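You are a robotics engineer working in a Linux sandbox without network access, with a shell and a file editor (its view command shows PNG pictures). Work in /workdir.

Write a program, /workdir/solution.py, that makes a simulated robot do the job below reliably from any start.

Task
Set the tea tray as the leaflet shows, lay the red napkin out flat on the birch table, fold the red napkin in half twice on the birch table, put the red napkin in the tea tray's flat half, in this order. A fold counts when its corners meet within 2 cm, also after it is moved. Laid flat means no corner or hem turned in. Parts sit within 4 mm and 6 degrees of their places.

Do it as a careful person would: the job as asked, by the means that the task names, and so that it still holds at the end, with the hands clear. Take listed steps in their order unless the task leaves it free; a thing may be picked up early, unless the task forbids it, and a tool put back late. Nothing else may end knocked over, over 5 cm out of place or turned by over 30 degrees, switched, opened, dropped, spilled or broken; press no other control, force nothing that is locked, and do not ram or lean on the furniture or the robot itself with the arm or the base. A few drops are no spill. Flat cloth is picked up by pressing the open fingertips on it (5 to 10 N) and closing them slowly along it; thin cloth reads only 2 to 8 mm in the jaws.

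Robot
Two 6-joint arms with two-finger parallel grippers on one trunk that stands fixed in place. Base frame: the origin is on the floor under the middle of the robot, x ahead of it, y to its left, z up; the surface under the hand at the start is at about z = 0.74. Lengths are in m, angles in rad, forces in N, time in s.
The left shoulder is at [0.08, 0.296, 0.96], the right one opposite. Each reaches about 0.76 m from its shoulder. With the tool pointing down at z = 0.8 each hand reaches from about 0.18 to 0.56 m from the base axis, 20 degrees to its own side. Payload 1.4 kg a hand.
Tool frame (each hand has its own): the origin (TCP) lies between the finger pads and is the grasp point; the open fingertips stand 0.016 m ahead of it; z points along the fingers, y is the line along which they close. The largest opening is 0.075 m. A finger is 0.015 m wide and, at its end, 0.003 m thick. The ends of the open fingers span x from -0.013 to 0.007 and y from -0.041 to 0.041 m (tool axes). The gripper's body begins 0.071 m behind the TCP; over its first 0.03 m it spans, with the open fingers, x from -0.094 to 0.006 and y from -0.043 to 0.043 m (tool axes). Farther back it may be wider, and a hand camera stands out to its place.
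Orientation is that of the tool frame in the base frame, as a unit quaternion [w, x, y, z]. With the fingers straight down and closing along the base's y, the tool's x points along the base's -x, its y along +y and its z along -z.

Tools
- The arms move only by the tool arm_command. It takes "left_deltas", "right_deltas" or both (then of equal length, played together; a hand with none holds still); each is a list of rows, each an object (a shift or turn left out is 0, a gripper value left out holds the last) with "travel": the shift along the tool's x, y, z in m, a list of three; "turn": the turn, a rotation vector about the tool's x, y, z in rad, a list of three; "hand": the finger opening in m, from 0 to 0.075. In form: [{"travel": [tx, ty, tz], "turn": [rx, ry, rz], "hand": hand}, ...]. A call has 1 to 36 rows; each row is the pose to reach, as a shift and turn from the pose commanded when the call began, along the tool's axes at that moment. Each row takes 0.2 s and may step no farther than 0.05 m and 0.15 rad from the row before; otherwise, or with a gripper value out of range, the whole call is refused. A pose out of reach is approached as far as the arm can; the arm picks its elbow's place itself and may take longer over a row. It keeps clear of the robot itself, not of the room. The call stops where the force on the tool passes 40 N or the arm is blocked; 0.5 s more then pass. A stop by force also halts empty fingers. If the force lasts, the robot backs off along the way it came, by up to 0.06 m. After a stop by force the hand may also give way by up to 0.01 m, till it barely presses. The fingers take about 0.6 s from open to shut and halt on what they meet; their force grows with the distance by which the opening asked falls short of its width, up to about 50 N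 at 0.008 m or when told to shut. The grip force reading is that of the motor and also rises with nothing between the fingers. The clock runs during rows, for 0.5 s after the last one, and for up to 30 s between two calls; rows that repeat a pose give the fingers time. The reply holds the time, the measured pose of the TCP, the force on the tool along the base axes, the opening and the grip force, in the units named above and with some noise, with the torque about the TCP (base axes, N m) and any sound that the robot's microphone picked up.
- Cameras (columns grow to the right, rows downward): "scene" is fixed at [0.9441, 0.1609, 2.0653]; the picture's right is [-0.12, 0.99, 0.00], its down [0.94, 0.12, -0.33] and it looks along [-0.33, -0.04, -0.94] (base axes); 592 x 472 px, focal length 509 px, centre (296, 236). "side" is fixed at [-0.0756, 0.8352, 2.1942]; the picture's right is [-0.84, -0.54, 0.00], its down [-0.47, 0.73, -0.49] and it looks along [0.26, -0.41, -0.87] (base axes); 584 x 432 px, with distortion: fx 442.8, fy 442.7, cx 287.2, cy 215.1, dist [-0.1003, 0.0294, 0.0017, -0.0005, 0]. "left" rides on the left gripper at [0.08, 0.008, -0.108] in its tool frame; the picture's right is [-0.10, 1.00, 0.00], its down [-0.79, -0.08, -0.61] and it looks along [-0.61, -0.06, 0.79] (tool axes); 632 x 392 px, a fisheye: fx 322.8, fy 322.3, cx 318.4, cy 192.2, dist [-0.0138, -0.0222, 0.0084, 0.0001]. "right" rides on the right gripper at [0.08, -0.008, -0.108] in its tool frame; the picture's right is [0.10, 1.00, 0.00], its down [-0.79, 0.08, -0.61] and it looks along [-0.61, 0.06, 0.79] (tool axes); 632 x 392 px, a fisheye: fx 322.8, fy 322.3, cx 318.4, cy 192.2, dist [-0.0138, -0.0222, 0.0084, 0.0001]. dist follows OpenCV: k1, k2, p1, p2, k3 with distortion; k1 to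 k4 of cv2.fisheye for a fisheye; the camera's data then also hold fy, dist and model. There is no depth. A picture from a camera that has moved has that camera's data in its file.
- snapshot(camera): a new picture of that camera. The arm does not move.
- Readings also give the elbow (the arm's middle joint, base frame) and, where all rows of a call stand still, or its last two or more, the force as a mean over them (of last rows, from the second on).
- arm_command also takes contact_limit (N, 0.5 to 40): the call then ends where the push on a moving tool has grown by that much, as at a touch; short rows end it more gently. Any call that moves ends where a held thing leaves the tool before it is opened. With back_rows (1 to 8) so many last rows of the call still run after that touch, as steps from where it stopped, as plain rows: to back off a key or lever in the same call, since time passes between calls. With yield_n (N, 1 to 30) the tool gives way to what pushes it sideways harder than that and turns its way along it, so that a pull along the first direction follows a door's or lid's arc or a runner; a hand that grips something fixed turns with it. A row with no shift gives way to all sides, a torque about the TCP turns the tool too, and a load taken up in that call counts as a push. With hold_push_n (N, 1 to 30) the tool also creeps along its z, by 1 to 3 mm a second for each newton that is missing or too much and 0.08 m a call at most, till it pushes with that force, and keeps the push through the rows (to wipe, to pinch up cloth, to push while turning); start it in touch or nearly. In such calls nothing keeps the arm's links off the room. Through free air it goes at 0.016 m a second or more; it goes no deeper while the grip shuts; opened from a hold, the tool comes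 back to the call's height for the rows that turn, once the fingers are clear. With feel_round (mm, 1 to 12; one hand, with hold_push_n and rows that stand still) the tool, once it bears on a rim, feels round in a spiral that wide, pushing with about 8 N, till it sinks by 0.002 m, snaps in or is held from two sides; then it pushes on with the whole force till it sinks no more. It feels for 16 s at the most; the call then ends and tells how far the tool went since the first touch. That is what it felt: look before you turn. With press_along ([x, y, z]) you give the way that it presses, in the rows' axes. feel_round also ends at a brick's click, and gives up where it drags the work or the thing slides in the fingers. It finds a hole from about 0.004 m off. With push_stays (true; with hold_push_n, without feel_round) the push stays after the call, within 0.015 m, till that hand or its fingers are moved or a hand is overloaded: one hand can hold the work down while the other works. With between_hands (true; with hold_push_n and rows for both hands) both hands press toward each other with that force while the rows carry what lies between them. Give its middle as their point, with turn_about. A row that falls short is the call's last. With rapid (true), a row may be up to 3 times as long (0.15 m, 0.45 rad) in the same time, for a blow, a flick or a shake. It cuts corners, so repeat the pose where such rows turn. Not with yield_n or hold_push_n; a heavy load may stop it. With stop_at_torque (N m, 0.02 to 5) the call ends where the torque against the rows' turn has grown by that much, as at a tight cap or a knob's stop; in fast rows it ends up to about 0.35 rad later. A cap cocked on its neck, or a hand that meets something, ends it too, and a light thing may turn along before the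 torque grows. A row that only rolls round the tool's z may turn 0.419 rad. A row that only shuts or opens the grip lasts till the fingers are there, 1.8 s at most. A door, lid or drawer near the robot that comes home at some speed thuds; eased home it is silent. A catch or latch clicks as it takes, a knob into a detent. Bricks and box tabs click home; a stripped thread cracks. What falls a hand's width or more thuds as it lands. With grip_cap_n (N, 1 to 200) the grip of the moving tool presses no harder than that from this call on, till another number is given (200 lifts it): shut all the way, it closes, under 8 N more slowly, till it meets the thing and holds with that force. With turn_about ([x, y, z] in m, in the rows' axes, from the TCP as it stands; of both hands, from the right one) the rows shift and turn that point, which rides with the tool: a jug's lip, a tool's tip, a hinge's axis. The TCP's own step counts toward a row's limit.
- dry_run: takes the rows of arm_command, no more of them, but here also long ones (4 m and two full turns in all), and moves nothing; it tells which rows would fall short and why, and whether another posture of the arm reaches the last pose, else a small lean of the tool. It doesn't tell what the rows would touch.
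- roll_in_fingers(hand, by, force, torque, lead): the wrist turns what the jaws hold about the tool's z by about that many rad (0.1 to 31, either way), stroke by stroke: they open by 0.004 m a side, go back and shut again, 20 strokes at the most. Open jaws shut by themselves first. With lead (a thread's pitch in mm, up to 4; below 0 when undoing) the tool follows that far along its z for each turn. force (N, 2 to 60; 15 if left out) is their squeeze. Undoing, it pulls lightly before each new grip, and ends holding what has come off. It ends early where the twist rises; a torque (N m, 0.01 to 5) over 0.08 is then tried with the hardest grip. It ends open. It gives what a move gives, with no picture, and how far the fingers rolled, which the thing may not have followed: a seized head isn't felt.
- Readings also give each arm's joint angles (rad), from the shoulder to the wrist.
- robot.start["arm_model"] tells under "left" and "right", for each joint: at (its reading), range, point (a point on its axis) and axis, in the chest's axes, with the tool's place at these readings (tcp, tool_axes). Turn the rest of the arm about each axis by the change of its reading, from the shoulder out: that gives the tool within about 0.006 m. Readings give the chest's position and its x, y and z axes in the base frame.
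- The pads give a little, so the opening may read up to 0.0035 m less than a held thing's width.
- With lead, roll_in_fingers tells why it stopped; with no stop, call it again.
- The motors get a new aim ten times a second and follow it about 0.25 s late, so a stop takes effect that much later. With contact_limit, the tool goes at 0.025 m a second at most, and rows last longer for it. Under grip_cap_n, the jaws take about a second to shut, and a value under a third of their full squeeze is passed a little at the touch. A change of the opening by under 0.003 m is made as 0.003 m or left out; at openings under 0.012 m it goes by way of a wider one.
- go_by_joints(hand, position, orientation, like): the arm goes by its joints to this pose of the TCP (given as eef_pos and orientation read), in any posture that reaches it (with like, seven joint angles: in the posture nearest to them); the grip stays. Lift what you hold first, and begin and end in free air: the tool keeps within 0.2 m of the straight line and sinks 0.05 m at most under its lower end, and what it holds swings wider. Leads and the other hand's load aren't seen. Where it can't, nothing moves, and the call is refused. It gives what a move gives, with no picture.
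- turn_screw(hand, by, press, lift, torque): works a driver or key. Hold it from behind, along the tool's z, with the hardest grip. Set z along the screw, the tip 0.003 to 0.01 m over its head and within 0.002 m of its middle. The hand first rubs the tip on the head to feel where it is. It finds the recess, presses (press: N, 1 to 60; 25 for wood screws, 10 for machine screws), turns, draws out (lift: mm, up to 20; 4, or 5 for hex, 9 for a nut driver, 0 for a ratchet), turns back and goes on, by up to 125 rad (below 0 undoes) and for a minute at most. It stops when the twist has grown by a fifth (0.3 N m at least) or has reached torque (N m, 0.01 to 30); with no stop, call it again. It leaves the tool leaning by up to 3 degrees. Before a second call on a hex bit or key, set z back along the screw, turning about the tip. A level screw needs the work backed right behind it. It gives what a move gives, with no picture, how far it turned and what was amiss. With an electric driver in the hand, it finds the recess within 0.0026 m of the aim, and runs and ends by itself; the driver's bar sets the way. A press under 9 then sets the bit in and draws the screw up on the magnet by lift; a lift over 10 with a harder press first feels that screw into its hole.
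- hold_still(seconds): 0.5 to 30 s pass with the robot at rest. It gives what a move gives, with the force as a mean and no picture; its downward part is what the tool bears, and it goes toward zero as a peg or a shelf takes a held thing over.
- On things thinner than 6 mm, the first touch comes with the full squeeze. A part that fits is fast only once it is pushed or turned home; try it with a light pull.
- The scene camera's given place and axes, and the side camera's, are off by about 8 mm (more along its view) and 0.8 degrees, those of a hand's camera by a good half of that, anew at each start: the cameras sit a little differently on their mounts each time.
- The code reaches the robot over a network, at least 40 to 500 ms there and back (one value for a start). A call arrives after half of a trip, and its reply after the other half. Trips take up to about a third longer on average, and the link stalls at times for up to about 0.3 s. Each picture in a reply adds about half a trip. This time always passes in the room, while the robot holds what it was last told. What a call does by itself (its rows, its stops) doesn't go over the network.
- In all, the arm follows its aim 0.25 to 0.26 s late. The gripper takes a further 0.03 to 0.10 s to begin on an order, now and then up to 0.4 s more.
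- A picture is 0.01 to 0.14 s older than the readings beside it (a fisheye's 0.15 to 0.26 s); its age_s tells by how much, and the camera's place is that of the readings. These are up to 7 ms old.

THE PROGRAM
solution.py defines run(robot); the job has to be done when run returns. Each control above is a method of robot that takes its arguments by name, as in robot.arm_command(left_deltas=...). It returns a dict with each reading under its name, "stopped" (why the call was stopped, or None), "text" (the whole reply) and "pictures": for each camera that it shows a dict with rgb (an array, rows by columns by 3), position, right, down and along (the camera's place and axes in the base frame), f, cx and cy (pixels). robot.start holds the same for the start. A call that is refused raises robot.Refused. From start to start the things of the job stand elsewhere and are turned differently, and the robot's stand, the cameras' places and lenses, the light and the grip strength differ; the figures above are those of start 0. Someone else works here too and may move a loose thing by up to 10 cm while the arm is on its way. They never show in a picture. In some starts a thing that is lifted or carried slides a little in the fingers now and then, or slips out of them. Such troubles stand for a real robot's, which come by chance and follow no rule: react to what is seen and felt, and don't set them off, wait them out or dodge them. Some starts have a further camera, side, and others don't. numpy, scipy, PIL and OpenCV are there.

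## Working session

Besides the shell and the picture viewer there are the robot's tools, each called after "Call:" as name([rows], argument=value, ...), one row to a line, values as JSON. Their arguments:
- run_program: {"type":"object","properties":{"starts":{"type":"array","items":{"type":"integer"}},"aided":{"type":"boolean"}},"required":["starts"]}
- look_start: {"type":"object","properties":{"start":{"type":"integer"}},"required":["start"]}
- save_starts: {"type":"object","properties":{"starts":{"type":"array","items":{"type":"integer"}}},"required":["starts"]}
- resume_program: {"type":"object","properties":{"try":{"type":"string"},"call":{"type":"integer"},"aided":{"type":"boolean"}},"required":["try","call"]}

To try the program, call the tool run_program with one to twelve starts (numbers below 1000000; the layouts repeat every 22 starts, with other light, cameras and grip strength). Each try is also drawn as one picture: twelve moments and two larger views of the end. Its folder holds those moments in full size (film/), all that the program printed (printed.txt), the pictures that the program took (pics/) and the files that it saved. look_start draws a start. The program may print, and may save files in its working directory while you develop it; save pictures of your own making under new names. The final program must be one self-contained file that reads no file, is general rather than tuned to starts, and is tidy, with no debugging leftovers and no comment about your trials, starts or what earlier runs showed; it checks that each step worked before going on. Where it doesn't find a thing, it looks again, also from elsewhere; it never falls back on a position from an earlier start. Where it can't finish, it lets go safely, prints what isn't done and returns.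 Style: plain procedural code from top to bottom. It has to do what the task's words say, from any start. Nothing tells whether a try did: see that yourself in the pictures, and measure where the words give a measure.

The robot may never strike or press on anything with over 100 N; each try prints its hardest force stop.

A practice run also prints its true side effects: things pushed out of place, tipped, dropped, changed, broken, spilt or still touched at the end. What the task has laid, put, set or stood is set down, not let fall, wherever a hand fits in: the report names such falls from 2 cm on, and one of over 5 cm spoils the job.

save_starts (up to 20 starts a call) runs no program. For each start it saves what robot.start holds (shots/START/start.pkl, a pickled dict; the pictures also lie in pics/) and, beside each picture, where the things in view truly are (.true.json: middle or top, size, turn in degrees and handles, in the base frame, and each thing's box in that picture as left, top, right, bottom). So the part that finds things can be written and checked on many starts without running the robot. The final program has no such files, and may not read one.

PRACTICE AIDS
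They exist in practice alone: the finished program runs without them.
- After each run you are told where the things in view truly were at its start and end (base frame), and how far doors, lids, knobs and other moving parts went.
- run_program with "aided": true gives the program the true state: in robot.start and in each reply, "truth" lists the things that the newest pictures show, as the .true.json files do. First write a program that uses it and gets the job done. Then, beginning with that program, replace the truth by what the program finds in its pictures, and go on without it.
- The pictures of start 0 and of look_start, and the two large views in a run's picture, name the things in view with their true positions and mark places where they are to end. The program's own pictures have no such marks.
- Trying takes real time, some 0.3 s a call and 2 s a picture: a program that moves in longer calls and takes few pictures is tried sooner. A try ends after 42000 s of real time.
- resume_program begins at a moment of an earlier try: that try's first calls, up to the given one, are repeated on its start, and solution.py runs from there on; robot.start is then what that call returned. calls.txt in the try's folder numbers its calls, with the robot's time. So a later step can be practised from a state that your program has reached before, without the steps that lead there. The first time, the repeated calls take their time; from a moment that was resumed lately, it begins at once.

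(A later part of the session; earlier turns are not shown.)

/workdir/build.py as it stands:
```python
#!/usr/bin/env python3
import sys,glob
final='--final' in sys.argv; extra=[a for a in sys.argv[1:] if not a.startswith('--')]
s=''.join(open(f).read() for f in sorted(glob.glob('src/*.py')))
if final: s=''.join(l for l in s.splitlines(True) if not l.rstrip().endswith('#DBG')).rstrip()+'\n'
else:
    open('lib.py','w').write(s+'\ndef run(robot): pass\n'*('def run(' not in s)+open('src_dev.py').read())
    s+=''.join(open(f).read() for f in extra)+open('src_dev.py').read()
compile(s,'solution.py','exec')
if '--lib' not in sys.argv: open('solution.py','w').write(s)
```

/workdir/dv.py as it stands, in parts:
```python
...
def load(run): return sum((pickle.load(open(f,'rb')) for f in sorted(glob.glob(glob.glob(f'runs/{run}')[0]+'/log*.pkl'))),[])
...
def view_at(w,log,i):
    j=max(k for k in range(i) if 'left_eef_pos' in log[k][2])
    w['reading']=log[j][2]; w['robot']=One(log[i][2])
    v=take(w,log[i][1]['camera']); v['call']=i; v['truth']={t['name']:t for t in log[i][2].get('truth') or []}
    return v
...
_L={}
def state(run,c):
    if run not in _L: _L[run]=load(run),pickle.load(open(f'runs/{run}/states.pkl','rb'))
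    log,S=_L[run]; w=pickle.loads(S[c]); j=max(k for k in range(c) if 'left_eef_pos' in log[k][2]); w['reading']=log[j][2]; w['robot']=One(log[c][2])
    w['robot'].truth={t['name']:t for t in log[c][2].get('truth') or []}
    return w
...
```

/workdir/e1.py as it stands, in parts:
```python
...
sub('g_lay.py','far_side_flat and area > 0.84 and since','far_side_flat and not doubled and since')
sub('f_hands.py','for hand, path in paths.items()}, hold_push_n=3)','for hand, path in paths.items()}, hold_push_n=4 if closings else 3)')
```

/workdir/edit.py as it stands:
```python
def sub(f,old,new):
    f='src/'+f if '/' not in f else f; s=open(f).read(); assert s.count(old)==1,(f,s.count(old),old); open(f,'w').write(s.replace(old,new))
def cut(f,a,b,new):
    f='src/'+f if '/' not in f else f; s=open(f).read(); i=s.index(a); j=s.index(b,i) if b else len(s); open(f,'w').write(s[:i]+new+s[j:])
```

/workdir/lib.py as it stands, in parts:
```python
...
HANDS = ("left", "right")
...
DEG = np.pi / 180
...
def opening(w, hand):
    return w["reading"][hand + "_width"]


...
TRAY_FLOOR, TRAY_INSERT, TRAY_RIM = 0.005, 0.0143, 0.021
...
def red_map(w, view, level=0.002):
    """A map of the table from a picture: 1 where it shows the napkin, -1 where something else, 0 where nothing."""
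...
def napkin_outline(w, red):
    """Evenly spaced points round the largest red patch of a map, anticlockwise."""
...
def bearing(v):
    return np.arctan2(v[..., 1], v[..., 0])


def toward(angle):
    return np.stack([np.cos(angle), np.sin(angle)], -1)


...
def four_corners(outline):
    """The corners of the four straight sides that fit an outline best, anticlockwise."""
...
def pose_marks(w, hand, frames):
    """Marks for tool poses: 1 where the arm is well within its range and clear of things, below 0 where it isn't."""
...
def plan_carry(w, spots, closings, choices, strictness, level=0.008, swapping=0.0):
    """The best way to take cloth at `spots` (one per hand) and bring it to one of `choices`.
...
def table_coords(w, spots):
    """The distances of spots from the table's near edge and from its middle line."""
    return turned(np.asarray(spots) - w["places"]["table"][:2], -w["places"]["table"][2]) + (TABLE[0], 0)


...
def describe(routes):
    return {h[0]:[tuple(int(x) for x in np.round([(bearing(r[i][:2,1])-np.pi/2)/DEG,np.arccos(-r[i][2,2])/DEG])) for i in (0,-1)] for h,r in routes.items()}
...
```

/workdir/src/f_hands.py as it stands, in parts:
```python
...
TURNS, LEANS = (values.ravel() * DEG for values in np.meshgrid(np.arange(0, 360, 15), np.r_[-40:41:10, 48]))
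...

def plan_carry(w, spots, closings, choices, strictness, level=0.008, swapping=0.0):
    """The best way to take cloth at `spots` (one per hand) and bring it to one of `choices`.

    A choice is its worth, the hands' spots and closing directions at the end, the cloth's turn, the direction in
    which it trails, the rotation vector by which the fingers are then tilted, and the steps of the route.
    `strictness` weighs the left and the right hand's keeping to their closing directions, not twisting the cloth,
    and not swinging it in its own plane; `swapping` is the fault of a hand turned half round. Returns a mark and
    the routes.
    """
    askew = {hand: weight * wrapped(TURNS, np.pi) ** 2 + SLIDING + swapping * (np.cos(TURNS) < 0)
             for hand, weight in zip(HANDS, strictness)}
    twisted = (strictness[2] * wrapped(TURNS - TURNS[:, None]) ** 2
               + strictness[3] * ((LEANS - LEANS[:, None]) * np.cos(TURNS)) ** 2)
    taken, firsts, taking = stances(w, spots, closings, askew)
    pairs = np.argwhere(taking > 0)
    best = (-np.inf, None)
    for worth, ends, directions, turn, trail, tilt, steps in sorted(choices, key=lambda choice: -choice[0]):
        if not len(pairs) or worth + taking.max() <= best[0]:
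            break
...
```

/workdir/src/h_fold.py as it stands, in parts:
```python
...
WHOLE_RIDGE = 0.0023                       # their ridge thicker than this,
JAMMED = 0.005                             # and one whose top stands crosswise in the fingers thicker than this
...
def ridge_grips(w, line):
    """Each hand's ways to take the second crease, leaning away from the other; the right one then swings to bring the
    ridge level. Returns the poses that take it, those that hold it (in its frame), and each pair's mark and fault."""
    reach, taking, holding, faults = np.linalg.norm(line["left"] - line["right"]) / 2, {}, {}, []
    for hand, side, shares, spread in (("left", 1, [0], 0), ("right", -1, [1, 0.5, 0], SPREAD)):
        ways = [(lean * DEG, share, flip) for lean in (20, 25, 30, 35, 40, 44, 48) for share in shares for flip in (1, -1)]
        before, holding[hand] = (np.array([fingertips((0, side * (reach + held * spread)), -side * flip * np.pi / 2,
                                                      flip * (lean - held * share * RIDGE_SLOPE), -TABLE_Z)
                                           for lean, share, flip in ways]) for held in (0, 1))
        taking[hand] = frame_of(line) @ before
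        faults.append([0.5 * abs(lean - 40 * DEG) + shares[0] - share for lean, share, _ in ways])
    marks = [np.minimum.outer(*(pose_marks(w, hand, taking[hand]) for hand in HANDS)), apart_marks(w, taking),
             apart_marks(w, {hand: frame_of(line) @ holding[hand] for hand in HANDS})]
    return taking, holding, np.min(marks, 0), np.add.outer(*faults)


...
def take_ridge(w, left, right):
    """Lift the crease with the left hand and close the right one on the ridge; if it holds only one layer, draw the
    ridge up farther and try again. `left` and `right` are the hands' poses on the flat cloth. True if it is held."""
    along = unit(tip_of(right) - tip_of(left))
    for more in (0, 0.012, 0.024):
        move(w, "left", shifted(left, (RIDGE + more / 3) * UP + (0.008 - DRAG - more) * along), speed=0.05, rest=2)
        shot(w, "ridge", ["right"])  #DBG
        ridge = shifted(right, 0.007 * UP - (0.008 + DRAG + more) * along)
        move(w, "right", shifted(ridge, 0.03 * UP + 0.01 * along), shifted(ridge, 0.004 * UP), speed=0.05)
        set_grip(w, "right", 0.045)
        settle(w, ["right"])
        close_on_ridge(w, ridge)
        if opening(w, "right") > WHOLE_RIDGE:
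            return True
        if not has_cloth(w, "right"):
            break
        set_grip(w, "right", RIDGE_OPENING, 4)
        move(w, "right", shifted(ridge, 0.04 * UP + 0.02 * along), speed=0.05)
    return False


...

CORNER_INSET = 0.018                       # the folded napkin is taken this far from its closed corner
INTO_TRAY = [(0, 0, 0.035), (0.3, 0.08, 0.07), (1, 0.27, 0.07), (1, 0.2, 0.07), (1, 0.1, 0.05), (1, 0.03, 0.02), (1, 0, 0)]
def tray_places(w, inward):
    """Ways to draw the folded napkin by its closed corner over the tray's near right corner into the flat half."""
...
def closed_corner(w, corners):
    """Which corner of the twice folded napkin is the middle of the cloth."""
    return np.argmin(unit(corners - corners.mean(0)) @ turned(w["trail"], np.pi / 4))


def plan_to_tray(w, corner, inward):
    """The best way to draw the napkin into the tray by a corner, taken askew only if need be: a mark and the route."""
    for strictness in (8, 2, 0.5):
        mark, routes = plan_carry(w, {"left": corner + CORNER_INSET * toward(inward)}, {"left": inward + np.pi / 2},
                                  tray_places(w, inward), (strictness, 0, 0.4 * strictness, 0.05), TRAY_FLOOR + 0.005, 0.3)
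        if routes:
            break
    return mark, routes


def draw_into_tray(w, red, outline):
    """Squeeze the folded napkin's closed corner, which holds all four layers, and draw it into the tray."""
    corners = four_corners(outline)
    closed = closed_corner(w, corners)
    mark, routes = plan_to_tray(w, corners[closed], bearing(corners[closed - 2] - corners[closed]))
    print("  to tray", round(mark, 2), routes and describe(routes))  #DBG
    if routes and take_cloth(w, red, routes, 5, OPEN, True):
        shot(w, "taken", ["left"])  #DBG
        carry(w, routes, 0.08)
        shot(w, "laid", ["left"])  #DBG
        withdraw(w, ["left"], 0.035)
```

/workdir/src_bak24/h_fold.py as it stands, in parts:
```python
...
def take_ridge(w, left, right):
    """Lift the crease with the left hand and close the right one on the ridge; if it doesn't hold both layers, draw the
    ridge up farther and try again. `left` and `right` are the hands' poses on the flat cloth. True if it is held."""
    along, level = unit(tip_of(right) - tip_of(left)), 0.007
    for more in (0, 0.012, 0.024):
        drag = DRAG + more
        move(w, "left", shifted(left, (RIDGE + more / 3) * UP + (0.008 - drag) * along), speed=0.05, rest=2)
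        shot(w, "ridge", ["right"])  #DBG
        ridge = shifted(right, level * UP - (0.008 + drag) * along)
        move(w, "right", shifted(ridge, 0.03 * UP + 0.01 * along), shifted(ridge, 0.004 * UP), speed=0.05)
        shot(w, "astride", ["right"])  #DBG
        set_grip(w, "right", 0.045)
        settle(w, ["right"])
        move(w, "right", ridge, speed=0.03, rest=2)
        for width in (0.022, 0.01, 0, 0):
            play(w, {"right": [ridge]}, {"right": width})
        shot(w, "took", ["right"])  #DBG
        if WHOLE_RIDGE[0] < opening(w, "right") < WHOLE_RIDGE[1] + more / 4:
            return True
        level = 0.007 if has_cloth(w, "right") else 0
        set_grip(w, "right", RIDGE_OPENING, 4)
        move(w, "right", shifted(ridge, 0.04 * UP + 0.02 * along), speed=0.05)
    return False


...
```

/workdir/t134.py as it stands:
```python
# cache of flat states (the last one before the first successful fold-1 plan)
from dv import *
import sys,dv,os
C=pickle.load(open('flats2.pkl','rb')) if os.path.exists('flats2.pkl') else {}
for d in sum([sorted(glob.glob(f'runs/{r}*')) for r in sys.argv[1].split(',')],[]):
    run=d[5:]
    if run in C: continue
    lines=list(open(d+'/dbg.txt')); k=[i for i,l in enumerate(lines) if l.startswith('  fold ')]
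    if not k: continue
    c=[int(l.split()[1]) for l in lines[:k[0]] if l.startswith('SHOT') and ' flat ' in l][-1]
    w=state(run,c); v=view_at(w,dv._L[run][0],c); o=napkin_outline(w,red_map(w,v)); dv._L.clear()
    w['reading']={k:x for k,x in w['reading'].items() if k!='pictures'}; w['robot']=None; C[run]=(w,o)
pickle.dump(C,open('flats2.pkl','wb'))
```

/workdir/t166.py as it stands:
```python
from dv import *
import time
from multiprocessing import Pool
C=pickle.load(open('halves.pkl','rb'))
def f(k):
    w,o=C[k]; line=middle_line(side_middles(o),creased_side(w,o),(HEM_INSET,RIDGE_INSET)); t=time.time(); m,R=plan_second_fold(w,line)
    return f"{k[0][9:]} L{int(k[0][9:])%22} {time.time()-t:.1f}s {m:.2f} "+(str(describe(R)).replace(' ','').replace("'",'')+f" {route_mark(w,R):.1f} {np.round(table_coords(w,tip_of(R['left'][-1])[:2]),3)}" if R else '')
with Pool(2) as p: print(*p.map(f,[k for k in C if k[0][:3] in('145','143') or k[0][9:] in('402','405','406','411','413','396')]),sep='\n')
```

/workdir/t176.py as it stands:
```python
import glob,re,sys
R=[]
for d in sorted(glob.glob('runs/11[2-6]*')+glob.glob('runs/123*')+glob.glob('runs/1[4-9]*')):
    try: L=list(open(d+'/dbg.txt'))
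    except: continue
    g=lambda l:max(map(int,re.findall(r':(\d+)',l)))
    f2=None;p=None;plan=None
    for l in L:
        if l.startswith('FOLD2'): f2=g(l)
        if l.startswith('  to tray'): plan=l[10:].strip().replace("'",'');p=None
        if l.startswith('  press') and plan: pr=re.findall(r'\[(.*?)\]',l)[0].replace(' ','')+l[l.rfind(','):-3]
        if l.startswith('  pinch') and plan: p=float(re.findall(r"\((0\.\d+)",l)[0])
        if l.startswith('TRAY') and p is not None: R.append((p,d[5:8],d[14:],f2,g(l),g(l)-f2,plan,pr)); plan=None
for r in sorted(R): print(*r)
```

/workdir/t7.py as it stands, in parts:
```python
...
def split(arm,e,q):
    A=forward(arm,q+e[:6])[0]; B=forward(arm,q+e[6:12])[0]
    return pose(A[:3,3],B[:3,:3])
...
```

View /workdir/v/a.png

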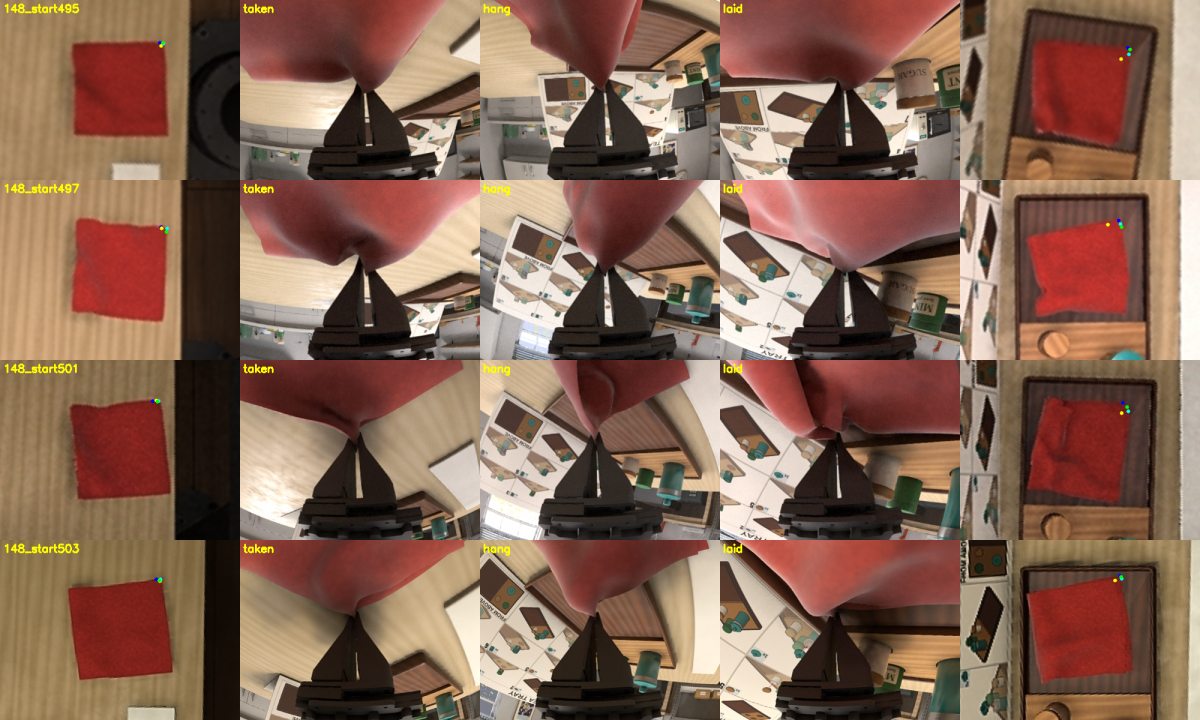

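```bash
cd /workdir && sed -i 's/^CORNER_INSET = 0.018/CORNER_INSET = 0.013/' src/h_fold.py && ./build.py --lib && python3 t176.py 2>&1 | cut -c1-200 | head -32; cat > t182.py <<'E'
# replan the transport on logged quarters
from dv import *
import sys,dv,lib,glob,os
Q=pickle.load(open('quart.pkl','rb')) if os.path.exists('quart.pkl') else {}
for d in sum([sorted(glob.glob(f'runs/{r}_*')) for r in sys.argv[1].split(',')],[]):
    run=d[5:]; L=list(open(d+'/dbg.txt'))
    T=[l for l in L if l.startswith('  to tray')]
    if not T: continue
    if run not in Q:
        c=[int(l.split()[1]) for l in L if l.startswith('SHOT') and l.split()[2]=='fold2'][-1]
        w=state(run,c); v=view_at(w,dv._L[run][0],c); k=four_corners(napkin_outline(w,red_map(w,v))); dv._L.clear()
        w['reading']={a:x for a,x in w['reading'].items() if a!='pictures'}; w['robot']=None; Q[run]=(w,k)
    w,k=Q[run]; i=closed_corner(w,k); inward=bearing(k[i-2]-k[i])
    m,r=plan_to_tray(w,k[i],inward)
    print(run[9:],'L%d'%(int(run[9:])%22),round(inward/DEG),np.round(table_coords(w,k[i]),3),T[0][10:].strip(),'->',round(m,2),describe(r),np.round(pose_marks(w,'left',np.array(r['left'])),1))
pickle.dump(Q,open('quart.pkl','wb'))
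E
python3 t182.py 145,146,148
```

```text
0.0011 147 492 25 25 0 -1.23 {l: [(18, 30), (29, 48)]} -0.,1.,1.1, 0.2
0.0017 145 463 10 15 5 0.0 {l: [(15, 30), (16, 40)]} 2.2,-3.7,-2., -0.9
0.0018 141 396 15 16 1 0.29 {l: [(53, 10), (49, 42)]} -2.2,1.8,0.6, 0.7
0.0018 142 413 5 8 3 0.31 {l: [(51, 10), (43, 37)]} -1.6,1.9,0.4, 0.6
0.0018 144 455 28 28 0 0.28 {l: [(48, 10), (46, 41)]} -1.4,0.9,-0.5, 0.7
0.0018 145 466 19 45 26 -0.22 {l: [(16, 30), (15, 48)]} 0.6,-1.4,-1.3, -0.2
0.0018 148 503 8 13 5 0.2 {l: [(50, 10), (62, 32)]} -1.6,1.7,-1.9, 0.7
0.0019 116 334 14 13 -1 0.14 {l: [(43, 30), (43, 42)]} -2.,2.8,0., 0.7
0.0019 116 339 16 12 -4 0.3 {l: [(46, 10), (43, 38)]} -1.1,1.5,-0.7, 0.6
0.0019 142 417 14 7 -7 0.28 {l: [(45, 10), (46, 41)]} -0.7,0.9,-0.7, 0.1
0.0019 146 474 9 12 3 0.29 {l: [(45, 10), (44, 42)]} -0.2,0.7,-3.1, 0.0
0.002 144 453 13 13 0 0.0 {l: [(26, 20), (29, 42)]} -0.4,1.,-3.1, 0.3
0.002 145 467 7 22 15 -0.35 {l: [(22, 30), (15, 45)]} 1.8,-0.2,-1.8, -0.4
0.0021 123 348 11 7 -4 0.33 {l: [(-147, 10), (-120, 30)]} -1.2,2.5,-0.7, -0.5
0.0021 145 468 10 8 -2 0.02 {l: [(33, 20), (28, 42)]} -1.1,0.6,-2.7, 0.4
0.0022 141 404 9 12 3 -0.77 {l: [(30, 30), (29, 48)]} -0.2,0.2,-3.3, 0.0
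0.0022 142 414 3 8 5 0.33 {l: [(-130, 10), (-120, 30)]} -0.6,1.6,-0.6, -0.6
0.0022 144 441 7 14 7 -1.23 {l: [(34, 30), (30, 40)]} -1.7,0.4,-5.1, 0.4
0.0022 144 442 10 13 3 0.33 {l: [(45, 10), (48, 36)]} -1.6,1.1,0.7, 0.5
0.0022 146 477 13 12 -1 0.28 {l: [(46, 10), (46, 41)]} -0.6,1.1,-1.8, 0.4
0.0022 148 495 9 23 14 0.0 {l: [(16, 30), (7, 40)]} 1.9,-1.,-1.3, -0.4
0.0022 148 505 9 10 1 0.17 {l: [(54, 10), (45, 37)]} -2.4,2.1,-0.4, 0.7
0.0022 148 516 9 12 3 0.31 {l: [(54, 10), (45, 37)]} -2.,1.5,-0.2, 0.7
0.0023 116 340 6 8 2 0.29 {l: [(52, 10), (45, 42)]} -1.7,1.5,-0.9, 0.5
0.0023 142 411 27 16 -11 0.28 {l: [(50, 10), (46, 41)]} -1.1,0.4,-1.6, 0.0
0.0023 144 459 11 14 3 0.28 {l: [(47, 10), (46, 41)]} -1.6,1.8,0.1, 0.5
0.0025 123 354 14 11 -3 0.31 {l: [(46, 10), (47, 37)]} -1.1,0.8,-0.1, 0.2
0.0025 141 402 8 11 3 -0.06 {l: [(32, 30), (28, 42)]} -1.3,1.1,-1.9, 0.5
0.0025 142 410 10 8 -2 0.31 {l: [(48, 10), (47, 37)]} -1.,0.9,-0., 0.5
0.0025 145 465 19 18 -1 0.33 {l: [(-126, 10), (-120, 30)]} -0.1,1.3,-2.2, -0.2
0.0025 146 476 11 11 0 0.31 {l: [(51, 10), (45, 37)]} -0.5,-0.6,-3.2, 0.2
0.0025 146 478 14 10 -4 0.29 {l: [(49, 10), (43, 42)]} -1.2,1.8,0.5, 0.6
462 L0 -133 [ 0.191 -0.158] 0.31 {'l': [(47, 10), (49, 37)]} -> 0.29 {'l': [(47, 10), (48, 37)]} [1. 1. 1. 1. 1. 1. 1. 1.]
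463 L1 -135 [ 0.183 -0.159] 0.0 {'l': [(15, 30), (16, 40)]} -> 0.0 {'l': [(15, 30), (15, 40)]} [1. 1. 1. 1. 1. 1. 1. 1.]
464 L2 -133 [ 0.178 -0.162] 0.33 {'l': [(47, 10), (47, 36)]} -> 0.31 {'l': [(47, 10), (47, 37)]} [1. 1. 1. 1. 1. 1. 1. 1.]
465 L3 -125 [ 0.166 -0.157] 0.33 {'l': [(-126, 10), (-120, 30)]} -> 0.31 {'l': [(55, 10), (44, 37)]} [1. 1. 1. 1. 1. 1. 1. 1.]
466 L4 -134 [ 0.203 -0.126] -0.22 {'l': [(16, 30), (15, 48)]} -> -0.25 {'l': [(16, 30), (-1, 40)]} [0.7 1.  1.  1.  1.  1.  1.  0.9]
467 L5 -128 [ 0.205 -0.121] -0.35 {'l': [(22, 30), (15, 45)]} -> -0.34 {'l': [(22, 30), (14, 40)]} [0.6 1.  1.  1.  1.  1.  1.  0.8]
468 L6 -132 [ 0.179 -0.154] 0.02 {'l': [(33, 20), (28, 42)]} -> -0.03 {'l': [(33, 20), (14, 40)]} [1. 1. 1. 1. 1. 1. 1. 1.]
471 L9 -134 [ 0.176 -0.162] 0.33 {'l': [(47, 10), (45, 36)]} -> 0.31 {'l': [(46, 10), (45, 37)]} [1. 1. 1. 1. 1. 1. 1. 1.]
474 L12 -135 [ 0.198 -0.129] 0.29 {'l': [(45, 10), (44, 42)]} -> 0.17 {'l': [(45, 10), (43, 37)]} [1. 1. 1. 1. 1. 1. 1. 1.]
476 L14 -130 [ 0.177 -0.151] 0.31 {'l': [(51, 10), (45, 37)]} -> 0.31 {'l': [(50, 10), (45, 37)]} [1. 1. 1. 1. 1. 1. 1. 1.]
477 L15 -134 [ 0.175 -0.158] 0.28 {'l': [(46, 10), (46, 41)]} -> 0.14 {'l': [(46, 10), (46, 37)]} [1. 1. 1. 1. 1. 1. 1. 1.]
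478 L16 -131 [ 0.171 -0.157] 0.29 {'l': [(49, 10), (43, 42)]} -> 0.17 {'l': [(49, 10), (43, 37)]} [1. 1. 1. 1. 1. 1. 1. 1.]
480 L18 -136 [ 0.17  -0.165] 0.33 {'l': [(-136, 10), (-120, 30)]} -> 0.31 {'l': [(44, 10), (45, 37)]} [1. 1. 1. 1. 1. 1. 1. 1.]
482 L20 -137 [ 0.174 -0.162] 0.28 {'l': [(43, 10), (43, 41)]} -> 0.17 {'l': [(43, 10), (43, 37)]} [1. 1. 1. 1. 1. 1. 1. 1.]
490 L6 -129 [ 0.192 -0.152] -0.06 {'l': [(36, 30), (28, 42)]} -> -0.12 {'l': [(36, 30), (13, 39)]} [1. 1. 1. 1. 1. 1. 1. 1.]
495 L11 -134 [ 0.186 -0.125] 0.0 {'l': [(16, 30), (7, 40)]} -> -0.03 {'l': [(16, 30), (-8, 40)]} [1. 1. 1. 1. 1. 1. 1. 1.]
497 L13 -139 [ 0.181 -0.192] -0.51 {'l': [(26, 30), (29, 42)]} -> -0.5 {'l': [(26, 30), (29, 42)]} [0.6 1.  1.  1.  1.  1.  1.  0.8]
501 L17 -129 [ 0.159 -0.188] 0.31 {'l': [(51, 10), (43, 37)]} -> 0.31 {'l': [(51, 10), (43, 37)]} [1. 1. 1. 1. 1. 1. 1. 1.]
503 L19 -130 [ 0.206 -0.124] 0.2 {'l': [(50, 10), (62, 32)]} -> 0.17 {'l': [(50, 10), (45, 37)]} [1. 1. 1. 1. 1. 1. 1. 1.]
505 L21 -126 [ 0.173 -0.151] 0.17 {'l': [(54, 10), (45, 37)]} -> 0.17 {'l': [(54, 10), (45, 37)]} [1. 1. 1. 1. 1. 1. 1. 1.]
507 L1 -134 [ 0.182 -0.156] 0.03 {'l': [(76, 20), (61, 26)]} -> 0.0 {'l': [(16, 30), (15, 40)]} [1. 1. 1. 1. 1. 1. 1. 1.]
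516 L10 -126 [ 0.161 -0.158] 0.31 {'l': [(54, 10), (45, 37)]} -> 0.31 {'l': [(54, 10), (45, 37)]} [1. 1. 1. 1. 1. 1. 1. 1.]
```

```bash
cd /workdir && python3 - <<'E'
from edit import *
sub('f_hands.py','level=0.008, swapping=0.0):','level=0.008, dislikes=0.0):')
sub('f_hands.py','''`swapping` is the fault of a hand turned half round. Returns a mark and
    the routes.''','''`dislikes` are further faults of the tool choices that take it. Returns a
    mark and the routes.''')
sub('f_hands.py','''SLIDING + swapping * (np.cos(TURNS) < 0)
             for hand, weight in zip(HANDS, strictness)}''','''SLIDING + dislikes for hand, weight in zip(HANDS, strictness)}''')
sub('h_fold.py','''    for strictness in (8, 2, 0.5):
''','''    dislikes = 0.3 * (np.cos(TURNS) < 0) + 1.5 * np.maximum(LEANS * np.sign(np.cos(TURNS)) - 10 * DEG, 0)
    for strictness in (8, 2, 0.5):
''')
sub('h_fold.py','''TRAY_FLOOR + 0.005, 0.3)''','''TRAY_FLOOR + 0.005,
                                  min(strictness / 2, 1) * dislikes)''')
E
./build.py --lib; python3 t182.py 141,142,145,146,148 | grep -v "L0 \|L2 \|L9 \|L10 \|L14\|L17"
```

```text
399 L3 -135 [ 0.16 -0.16] 0.33 {'l': [(-135, 10), (-121, 30)]} -> 0.31 {'l': [(45, 10), (44, 37)]} [1. 1. 1. 1. 1. 1. 1. 1.]
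400 L4 -134 [ 0.176 -0.155] -0.07 {'l': [(16, 30), (15, 48)]} -> -0.5 {'l': [(76, 30), (61, 40)]} [0.6 1.  1.  1.  1.  1.  1.  1. ]
401 L5 -130 [ 0.176 -0.155] -0.01 {'l': [(80, 20), (61, 31)]} -> -0.02 {'l': [(80, 20), (60, 32)]} [1. 1. 1. 1. 1. 1. 1. 1.]
402 L6 -133 [ 0.195 -0.156] -0.06 {'l': [(32, 30), (28, 42)]} -> -1.06 {'l': [(-148, 10), (-119, 31)]} [1.  1.  1.  1.  1.  1.  0.8 0.5]
404 L8 -135 [ 0.186 -0.125] -0.77 {'l': [(30, 30), (29, 48)]} -> 0.02 {'l': [(75, 20), (76, 21)]} [1.  1.  1.  0.9 1.  1.  1.  1. ]
408 L12 -138 [ 0.197 -0.129] 0.31 {'l': [(42, 10), (43, 37)]} -> 0.25 {'l': [(42, 10), (43, 37)]} [1.  1.  1.  1.  1.  1.  1.  0.9]
409 L13 -136 [ 0.18  -0.157] -0.0 {'l': [(28, 20), (30, 46)]} -> -0.05 {'l': [(59, 0), (61, 40)]} [0.9 1.  1.  1.  1.  1.  1.  1. ]
411 L15 -130 [ 0.176 -0.157] 0.28 {'l': [(50, 10), (46, 41)]} -> 0.17 {'l': [(50, 10), (46, 37)]} [1. 1. 1. 1. 1. 1. 1. 1.]
412 L16 -135 [ 0.194 -0.129] 0.29 {'l': [(45, 10), (43, 42)]} -> 0.17 {'l': [(45, 10), (43, 37)]} [1. 1. 1. 1. 1. 1. 1. 1.]
414 L18 -130 [ 0.165 -0.155] 0.33 {'l': [(-130, 10), (-120, 30)]} -> 0.31 {'l': [(50, 10), (45, 37)]} [1. 1. 1. 1. 1. 1. 1. 1.]
417 L21 -135 [ 0.173 -0.159] 0.28 {'l': [(45, 10), (46, 41)]} -> 0.17 {'l': [(45, 10), (46, 37)]} [1. 1. 1. 1. 1. 1. 1. 1.]
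429 L11 -132 [ 0.189 -0.127] -0.29 {'l': [(18, 30), (7, 40)]} -> -0.66 {'l': [(78, 30), (53, 40)]} [0.5 1.  1.  1.  1.  1.  1.  1. ]
463 L1 -135 [ 0.183 -0.159] 0.0 {'l': [(15, 30), (16, 40)]} -> -0.07 {'l': [(75, 30), (61, 30)]} [1. 1. 1. 1. 1. 1. 1. 1.]
465 L3 -125 [ 0.166 -0.157] 0.33 {'l': [(-126, 10), (-120, 30)]} -> 0.31 {'l': [(55, 10), (44, 37)]} [1. 1. 1. 1. 1. 1. 1. 1.]
466 L4 -134 [ 0.203 -0.126] -0.22 {'l': [(16, 30), (15, 48)]} -> -1.65 {'l': [(-149, 20), (-119, 26)]} [0.1 1.  1.  1.  1.  1.  1.  0.7]
467 L5 -128 [ 0.205 -0.121] -0.35 {'l': [(22, 30), (15, 45)]} -> -0.59 {'l': [(82, 20), (61, 32)]} [0.4 1.  1.  1.  1.  1.  1.  0.9]
468 L6 -132 [ 0.179 -0.154] 0.02 {'l': [(33, 20), (28, 42)]} -> -0.16 {'l': [(33, 20), (14, 40)]} [1. 1. 1. 1. 1. 1. 1. 1.]
474 L12 -135 [ 0.198 -0.129] 0.29 {'l': [(45, 10), (44, 42)]} -> 0.17 {'l': [(45, 10), (43, 37)]} [1. 1. 1. 1. 1. 1. 1. 1.]
477 L15 -134 [ 0.175 -0.158] 0.28 {'l': [(46, 10), (46, 41)]} -> 0.14 {'l': [(46, 10), (46, 37)]} [1. 1. 1. 1. 1. 1. 1. 1.]
478 L16 -131 [ 0.171 -0.157] 0.29 {'l': [(49, 10), (43, 42)]} -> 0.17 {'l': [(49, 10), (43, 37)]} [1. 1. 1. 1. 1. 1. 1. 1.]
480 L18 -136 [ 0.17  -0.165] 0.33 {'l': [(-136, 10), (-120, 30)]} -> 0.31 {'l': [(44, 10), (45, 37)]} [1. 1. 1. 1. 1. 1. 1. 1.]
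482 L20 -137 [ 0.174 -0.162] 0.28 {'l': [(43, 10), (43, 41)]} -> 0.17 {'l': [(43, 10), (43, 37)]} [1. 1. 1. 1. 1. 1. 1. 1.]
490 L6 -129 [ 0.192 -0.152] -0.06 {'l': [(36, 30), (28, 42)]} -> -0.73 {'l': [(36, 20), (28, 42)]} [0.4 1.  1.  1.  1.  1.  1.  0.9]
495 L11 -134 [ 0.186 -0.125] 0.0 {'l': [(16, 30), (7, 40)]} -> -0.68 {'l': [(76, 30), (53, 40)]} [0.4 1.  1.  1.  1.  1.  1.  1. ]
497 L13 -139 [ 0.181 -0.192] -0.51 {'l': [(26, 30), (29, 42)]} -> 0.01 {'l': [(71, 20), (78, 27)]} [1. 1. 1. 1. 1. 1. 1. 1.]
503 L19 -130 [ 0.206 -0.124] 0.2 {'l': [(50, 10), (62, 32)]} -> 0.17 {'l': [(50, 10), (45, 37)]} [1. 1. 1. 1. 1. 1. 1. 1.]
505 L21 -126 [ 0.173 -0.151] 0.17 {'l': [(54, 10), (45, 37)]} -> 0.17 {'l': [(54, 10), (45, 37)]} [1. 1. 1. 1. 1. 1. 1. 1.]
507 L1 -134 [ 0.182 -0.156] 0.03 {'l': [(76, 20), (61, 26)]} -> -0.01 {'l': [(76, 20), (60, 30)]} [0.9 1.  1.  1.  1.  1.  1.  1. ]
```

```bash
cd /workdir && python3 - <<'E'
from edit import *
cut('h_fold.py','    dislikes = 0.3 * (np.cos','\n\ndef draw_into_tray','''    dislikes = 0.3 * (np.cos(TURNS) < 0) + 1.5 * np.maximum(LEANS * np.sign(np.cos(TURNS)) - 10 * DEG, 0)
    best = (-np.inf, None)
    for strictness, fault in ((8, 0), (2, 0.3), (0.5, 1.5)):
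        if best[0] < 0.1 - fault:
            mark, routes = plan_carry(w, {"left": corner + CORNER_INSET * toward(inward)}, {"left": inward + np.pi / 2},
                                      tray_places(w, inward), (strictness, 0, 0.4 * strictness, 0.05),
                                      TRAY_FLOOR + 0.005, min(strictness / 2, 1) * dislikes)
            best = max(best, (mark - fault, routes), key=lambda plan: plan[0])
    return best
''')
E
sed -n '/^def plan_to_tray/,/^def draw_into/p' src/h_fold.py; ./build.py --lib; python3 t182.py 141,142,145,146,148 | grep "L1 \|L4 \|L5 \|L6 \|L8 \|L11\|L13"
```

```text
def plan_to_tray(w, corner, inward):
    """The best way to draw the napkin into the tray by a corner, taken askew only if need be: a mark and the route."""
    dislikes = 0.3 * (np.cos(TURNS) < 0) + 1.5 * np.maximum(LEANS * np.sign(np.cos(TURNS)) - 10 * DEG, 0)
    best = (-np.inf, None)
    for strictness, fault in ((8, 0), (2, 0.3), (0.5, 1.5)):
        if best[0] < 0.1 - fault:
            mark, routes = plan_carry(w, {"left": corner + CORNER_INSET * toward(inward)}, {"left": inward + np.pi / 2},
                                      tray_places(w, inward), (strictness, 0, 0.4 * strictness, 0.05),
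                                      TRAY_FLOOR + 0.005, min(strictness / 2, 1) * dislikes)
            best = max(best, (mark - fault, routes), key=lambda plan: plan[0])
    return best


def draw_into_tray(w, red, outline):
400 L4 -134 [ 0.176 -0.155] -0.07 {'l': [(16, 30), (15, 48)]} -> -0.8 {'l': [(76, 30), (61, 40)]} [0.6 1.  1.  1.  1.  1.  1.  1. ]
401 L5 -130 [ 0.176 -0.155] -0.01 {'l': [(80, 20), (61, 31)]} -> -0.32 {'l': [(80, 20), (60, 32)]} [1. 1. 1. 1. 1. 1. 1. 1.]
402 L6 -133 [ 0.195 -0.156] -0.06 {'l': [(32, 30), (28, 42)]} -> -0.32 {'l': [(77, 20), (60, 32)]} [1. 1. 1. 1. 1. 1. 1. 1.]
404 L8 -135 [ 0.186 -0.125] -0.77 {'l': [(30, 30), (29, 48)]} -> -0.28 {'l': [(75, 20), (76, 21)]} [1.  1.  1.  0.9 1.  1.  1.  1. ]
409 L13 -136 [ 0.18  -0.157] -0.0 {'l': [(28, 20), (30, 46)]} -> -0.05 {'l': [(59, 0), (61, 40)]} [0.9 1.  1.  1.  1.  1.  1.  1. ]
429 L11 -132 [ 0.189 -0.127] -0.29 {'l': [(18, 30), (7, 40)]} -> -0.96 {'l': [(78, 30), (53, 40)]} [0.5 1.  1.  1.  1.  1.  1.  1. ]
463 L1 -135 [ 0.183 -0.159] 0.0 {'l': [(15, 30), (16, 40)]} -> -0.37 {'l': [(75, 30), (61, 30)]} [1. 1. 1. 1. 1. 1. 1. 1.]
466 L4 -134 [ 0.203 -0.126] -0.22 {'l': [(16, 30), (15, 48)]} -> -1.53 {'l': [(1, 30), (-1, 40)]} [1.  1.  1.  1.  1.  1.  1.  0.9]
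467 L5 -128 [ 0.205 -0.121] -0.35 {'l': [(22, 30), (15, 45)]} -> -0.89 {'l': [(82, 20), (61, 32)]} [0.4 1.  1.  1.  1.  1.  1.  0.9]
468 L6 -132 [ 0.179 -0.154] 0.02 {'l': [(33, 20), (28, 42)]} -> -0.16 {'l': [(33, 20), (14, 40)]} [1. 1. 1. 1. 1. 1. 1. 1.]
490 L6 -129 [ 0.192 -0.152] -0.06 {'l': [(36, 30), (28, 42)]} -> -0.3 {'l': [(81, 10), (61, 32)]} [1. 1. 1. 1. 1. 1. 1. 1.]
495 L11 -134 [ 0.186 -0.125] 0.0 {'l': [(16, 30), (7, 40)]} -> -0.98 {'l': [(76, 30), (53, 40)]} [0.4 1.  1.  1.  1.  1.  1.  1. ]
497 L13 -139 [ 0.181 -0.192] -0.51 {'l': [(26, 30), (29, 42)]} -> -0.29 {'l': [(71, 20), (78, 27)]} [1. 1. 1. 1. 1. 1. 1. 1.]
507 L1 -134 [ 0.182 -0.156] 0.03 {'l': [(76, 20), (61, 26)]} -> -0.31 {'l': [(76, 20), (60, 30)]} [0.9 1.  1.  1.  1.  1.  1.  1. ]
```

```bash
cd /workdir && python3 t134.py 148 && python3 t95.py 148 | cut -c1-200; grep -n "  fold " runs/148_start51[34]/dbg.txt runs/148_start507/dbg.txt runs/148_start497/dbg.txt| cut -c1-200; python3 t140.py 148_start514 0.5
```

```text
495 [0.74 0.11] [ 0.2  -0.28] 1 3s 2.22 {l:[(-89,40),(-132,44)],r:[(-269,20),(30,40)]} tw[18,0] ac-60 M[0.11,-0.19] | 0.47 {l:[(-60,40),(-90,41)],r:[(-240,40),(90,24)]}
497 [0.68 0.12] [ 0.18 -0.28] 7 3s 3.15 {l:[(-83,10),(-132,35)],r:[(-263,10),(30,36)]} tw[17,0] ac-60 M[0.2,-0.22] | 0.48 {l:[(-60,40),(-90,41)],r:[(-240,40),(90,24)]}
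501 [0.63 0.17] [ 0.18 -0.28] 5 3s 2.98 {l:[(-85,10),(-150,36)],r:[(-265,20),(30,40)]} tw[0,0] ac-60 M[0.21,-0.34] | 0.24 {l:[(-60,44),(-90,45)],r:[(-60,35),(-90,20)]}
503 [0.68 0.21] [ 0.19 -0.28] 7 2s 3.60 {l:[(-83,0),(-150,35)],r:[(-263,10),(30,36)]} tw[0,0] ac-60 M[0.2,-0.31] | 0.48 {l:[(-60,40),(-90,41)],r:[(-240,40),(90,24)]}
505 [0.68 0.17] [ 0.19 -0.27] 4 3s 3.25 {l:[(-86,0),(-132,35)],r:[(-266,0),(48,35)]} tw[18,18] ac-60 M[0.2,-0.22] | 0.48 {l:[(-60,40),(-90,41)],r:[(-240,40),(90,24)]}
507 [0.73 0.12] [ 0.2  -0.27] -1 3s 3.12 {l:[(-91,30),(-150,35)],r:[(89,10),(30,36)]} tw[0,0] ac-60 M[0.14,-0.22] | 0.48 {l:[(-60,40),(-90,41)],r:[(-240,40),(90,24)]}
513 [0.78 0.08] [ 0.18 -0.27] -1 2s none
514 [0.68 0.07] [ 0.18 -0.27] -5 4s 2.06 {l:[(-95,30),(-135,40)],r:[(85,20),(27,38)]} tw[0,-17] ac-45 M[0.15,-0.25] | 0.33 {l:[(-45,44),(-90,45)],r:[(-45,35),(-90,20)]}
516 [0.64 0.22] [ 0.19 -0.28] 10 3s 3.22 {l:[(-80,10),(-132,34)],r:[(-260,0),(30,35)]} tw[18,0] ac-60 M[0.24,-0.31] | 0.13 {l:[(-60,35),(-90,36)],r:[(-240,40),(90,24)]}
runs/148_start513/dbg.txt:371:  fold 0 None
runs/148_start513/dbg.txt:394:  fold 0 None
runs/148_start513/dbg.txt:400:  fold 1.02 {'l': [(-82, 30), (-147, 35)], 'r': [(-262, 0), (-3, 35)]}
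runs/148_start514/dbg.txt:315:  fold 2.05 {'l': [(-95, 30), (-135, 40)], 'r': [(85, 20), (27, 38)]}
runs/148_start514/dbg.txt:333:  fold 0.16 {'l': [(-42, 48), (-90, 49)], 'r': [(-42, 30), (-90, 16)]}
runs/148_start507/dbg.txt:448:  fold 3.12 {'l': [(-91, 30), (-150, 35)], 'r': [(89, 10), (30, 36)]}
runs/148_start507/dbg.txt:466:  fold 0.19 {'l': [(-49, 48), (-90, 49)], 'r': [(-229, 30), (90, 16)]}
runs/148_start497/dbg.txt:344:  fold 3.14 {'l': [(-83, 10), (-132, 35)], 'r': [(-263, 10), (30, 36)]}
runs/148_start497/dbg.txt:362:  fold 0.34 {'l': [(-56, 44), (-90, 45)], 'r': [(-236, 35), (90, 20)]}
```

View /workdir/v/a.png

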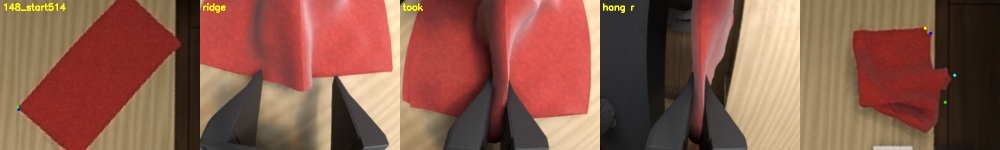

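```bash
cd /workdir && python3 - <<'E'
from edit import *
sub('h_fold.py','''        faults.append([0.5 * abs(lean - 40 * DEG) + shares[0] - share for lean, share, _ in ways])''',
'''        faults.append([0.5 * abs(lean - 40 * DEG) + shares[0] * (1 + 0.35 * (flip < 0)) - share for lean, share, flip in ways])''')
sub('h_fold.py','''        if opening(w, "right") > WHOLE_RIDGE:
            return True''','''        if WHOLE_RIDGE < opening(w, "right") < JAMMED + 0.001:
            return True''')
sub('h_fold.py','''if it holds only one layer, draw the
    ridge up''','''if it doesn't hold both layers, draw the
    ridge up''')
E
./build.py --lib; python3 t95.py 141,142,145,146,148 > /tmp/after95.txt; grep -v "(-240,40),(90,24)" /tmp/after95.txt | cut -c1-200; python3 t166.py | cut -c1-150
```

```text
396 [0.63 0.17] [ 0.17 -0.27] -2 3s 2.47 {l:[(-92,20),(-150,40)],r:[(88,20),(65,30)]} tw[0,35] ac-61 M[0.24,-0.25] | 0.38 {l:[(-61,40),(-90,41)],r:[(-241,40),(90,24)]}
398 [0.64 0.18] [ 0.18 -0.27] 2 3s 2.37 {l:[(-268,20),(12,39)],r:[(-268,20),(-3,35)]} tw[-2,-17] ac-75 M[0.18,-0.25] | 0.38 {l:[(-75,40),(-90,41)],r:[(-255,40),(90,24)]}
403 [0.78 0.08] [ 0.18 -0.28] -1 1s none
404 [0.68 0.06] [ 0.17 -0.28] -3 2s 1.98 {l:[(-92,20),(-130,41)],r:[(88,20),(-20,30)]} tw[35,-34] ac-76 M[0.15,-0.19] | 0.46 {l:[(-76,40),(-90,41)],r:[(-256,40),(90,24)]}
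411 [0.64 0.12] [ 0.19 -0.27] -3 5s 2.52 {l:[(87,10),(15,36)],r:[(87,20),(-3,35)]} tw[0,-17] ac-75 M[0.18,-0.19] | 0.38 {l:[(-75,40),(-90,41)],r:[(-255,40),(90,24)]}
417 [0.68 0.17] [ 0.18 -0.28] 3 3s 3.30 {l:[(-268,20),(15,40)],r:[(-268,10),(15,36)]} tw[0,0] ac-75 M[0.21,-0.19] | 0.48 {l:[(-75,40),(-90,41)],r:[(-255,40),(90,24)]}
462 [0.63 0.17] [ 0.18 -0.28] 1 3s 2.57 {l:[(-89,10),(-150,40)],r:[(-269,20),(65,30)]} tw[0,35] ac-61 M[0.24,-0.25] | 0.38 {l:[(-61,40),(-90,41)],r:[(-241,40),(90,24)]}
469 [0.78 0.08] [ 0.2  -0.27] 1 1s none
471 [0.64 0.18] [ 0.2  -0.27] -2 5s 2.84 {l:[(87,10),(15,36)],r:[(87,20),(-3,35)]} tw[0,-17] ac-75 M[0.18,-0.28] | 0.38 {l:[(-75,40),(-90,41)],r:[(-255,40),(90,24)]}
480 [0.64 0.12] [ 0.17 -0.28] 3 3s 2.22 {l:[(-86,0),(-150,40)],r:[(-266,10),(65,31)]} tw[0,35] ac-60 M[0.24,-0.22] | 0.14 {l:[(-60,40),(-90,41)],r:[(-240,35),(90,20)]}
492 [0.68 0.06] [ 0.18 -0.26] -5 3s 2.48 {l:[(84,20),(15,35)],r:[(84,20),(12,35)]} tw[0,-2] ac-75 M[0.16,-0.16] | 0.46 {l:[(-75,40),(-90,41)],r:[(-255,40),(90,24)]}
513 [0.78 0.08] [ 0.18 -0.27] -1 2s none
514 [0.68 0.07] [ 0.18 -0.27] -5 4s 1.88 {l:[(-95,30),(-130,41)],r:[(85,20),(-20,30)]} tw[36,-33] ac-76 M[0.15,-0.19] | 0.46 {l:[(-76,40),(-90,41)],r:[(-256,40),(90,24)]}
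396 L0 0.7s 0.16 {l:[(-59,48),(-90,49)],r:[(-239,30),(90,16)]} 0.4 [ 0.151 -0.163]
402 L6 0.6s 0.32 {l:[(-57,44),(-90,45)],r:[(-237,35),(90,20)]} 0.5 [ 0.15  -0.194]
405 L9 0.9s 0.13 {l:[(-59,35),(-90,36)],r:[(-239,40),(90,24)]} 0.2 [ 0.151 -0.164]
406 L10 0.9s 0.12 {l:[(-57,35),(-90,36)],r:[(-237,40),(90,24)]} 0.2 [ 0.151 -0.164]
411 L15 0.7s 0.10 {l:[(-61,40),(-90,41)],r:[(-241,40),(90,24)]} 0.2 [ 0.151 -0.164]
413 L17 0.8s -0.09 {l:[(-57,48),(-90,49)],r:[(-237,25),(90,12)]} 0.1 [ 0.151 -0.163]
425 L7 0.3s -0.19 {l:[(-80,40),(-75,41)],r:[(-260,40),(-255,24)]} 0.8 [ 0.109 -0.135]
462 L0 0.7s 0.21 {l:[(-59,40),(-90,41)],r:[(-239,40),(90,24)]} 0.3 [ 0.18  -0.164]
463 L1 0.4s 0.40 {l:[(-59,44),(-90,45)],r:[(-239,35),(90,20)]} 0.7 [ 0.151 -0.163]
464 L2 1.4s -0.19 {l:[(-61,44),(-90,45)],r:[(-241,30),(90,16)]} 0.0 [ 0.151 -0.163]
464 L2 1.5s -0.19 {l:[(-60,44),(-90,45)],r:[(-240,30),(90,16)]} 0.0 [ 0.151 -0.163]
465 L3 0.2s 0.38 {l:[(-61,40),(-90,41)],r:[(-241,40),(90,24)]} 0.8 [ 0.15  -0.163]
466 L4 0.5s 0.33 {l:[(-58,44),(-90,45)],r:[(-238,35),(90,20)]} 0.6 [ 0.136 -0.163]
467 L5 0.3s 0.48 {l:[(-58,40),(-90,41)],r:[(-238,40),(90,24)]} 0.5 [ 0.15  -0.164]
468 L6 1.5s -0.18 {l:[(-56,48),(-90,49)],r:[(-236,25),(90,12)]} 0.1 [ 0.151 -0.192]
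468 L6 4.9s -4.44 {l:[(-74,40),(-90,41)],r:[(-254,48),(90,40)]} -1.0 [ 0.18  -0.134]
468 L6 0.7s 0.20 {l:[(-75,40),(-90,41)],r:[(-255,48),(90,31)]} 0.3 [ 0.18  -0.134]
469 L7 0.3s -0.19 {l:[(-77,40),(-75,41)],r:[(-257,40),(-255,24)]} 0.6 [ 0.11  -0.137]
470 L8 1.8s -0.68 {l:[(-45,44),(-90,45)],r:[(-45,25),(-90,19)]} 0.3 [ 0.135 -0.164]
471 L9 1.0s 0.05 {l:[(-59,40),(-90,41)],r:[(-239,35),(90,20)]} 0.2 [ 0.152 -0.163]
472 L10 0.8s 0.06 {l:[(-59,40),(-90,41)],r:[(-239,35),(90,20)]} 0.2 [ 0.151 -0.164]
473 L11 0.3s 0.47 {l:[(-59,40),(-90,41)],r:[(-239,40),(90,24)]} 0.6 [ 0.165 -0.134]
```

```bash
cd /workdir && python3 t127.py 148_start513 hang,laid 0.5; sed -n 396,416p runs/148_start513/dbg.txt | cut -c1-250
```

```text
  look 667 [ 0.69 11.    0.69 36.  ] [ 2.1  2.1 -2.4 -0.7  0.8 -0.  -0.  -0.3 -0.4  0.   0. ]
  cloth shift left [-0.  2.] 1.0
  look 668 [ 0.    0.    0.79 22.  ] [-2.1 -1.   2.  -0.9  0.7 -0.8  0.   0.   0.   0.   0. ]
  cloth shift right [-2. -6.] 0.99
  fold 1.02 {'l': [(-82, 30), (-147, 35)], 'r': [(-262, 0), (-3, 35)]}
  fresh red 0.0
  look 684 [  0.     0.     0.56 117.  ] [ 2.7  1.6 -1.8  1.3  5.7  0.5  0.   0.   0.   0.   0. ]
  cloth shift left [-2. -2.] 0.99
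  look 685 [ 0.    0.    0.66 86.  ] [-1.   3.5  4.9 -6.3 -4.   1.8  0.   0.   0.   0.   0. ]
  cloth shift right [2. 2.] 0.99
  above {'l': array([ 0.1, -1. , 13. ]), 'r': array([ 0.1, -0.1, 12.6])}
  press {'l': (array([ 0.3, -0.8, -1.7]), 6.9, 0.1), 'r': (array([-1.8, -0.3, -2.1]), 7.8, 0.5)}
  press {'l': (array([ 0.2, -0.5, -2.6]), 11.7, -0.0), 'r': (array([-1.9, -0.4, -2.9]), 11.4, 0.5)}
  press {'l': (array([-0.3, -0.7, -3.6]), 14.6, -0.2), 'r': (array([-2. , -0.3, -3.7]), 14.1, 0.5)}
  pinch {'l': (0.0017, array([ 0.7, -3.3,  4.2])), 'r': (0.0017, array([ 2.3, -2. ,  3.2]))}
  taut 1 [316. 299. 291.]
SHOT 708 hang t 1153 open 0.15 top 188 sides [308, 39, 304, 64] diag [346, 267] z [82, 45, 32, 33] w [17, 17]
SHOT 711 laid t 1159 open 0.49 top 17 sides [311, 35, 312, 33] diag [339, 284] z [3, 10, -10, 12] w [17, 17]
  let down [np.float64(0.04), np.float64(0.04)]
SHOT 725 fold1 t 1184 open 0.49 top 20 sides [312, 37, 310, 32] diag [336, 286] z [2, 12, -16, 9] w [750, 747]
FOLD1 10:311 20:335 21:36 30:32 31:286 32:310 [140. 300. 151. 298.] 20 0.452
```

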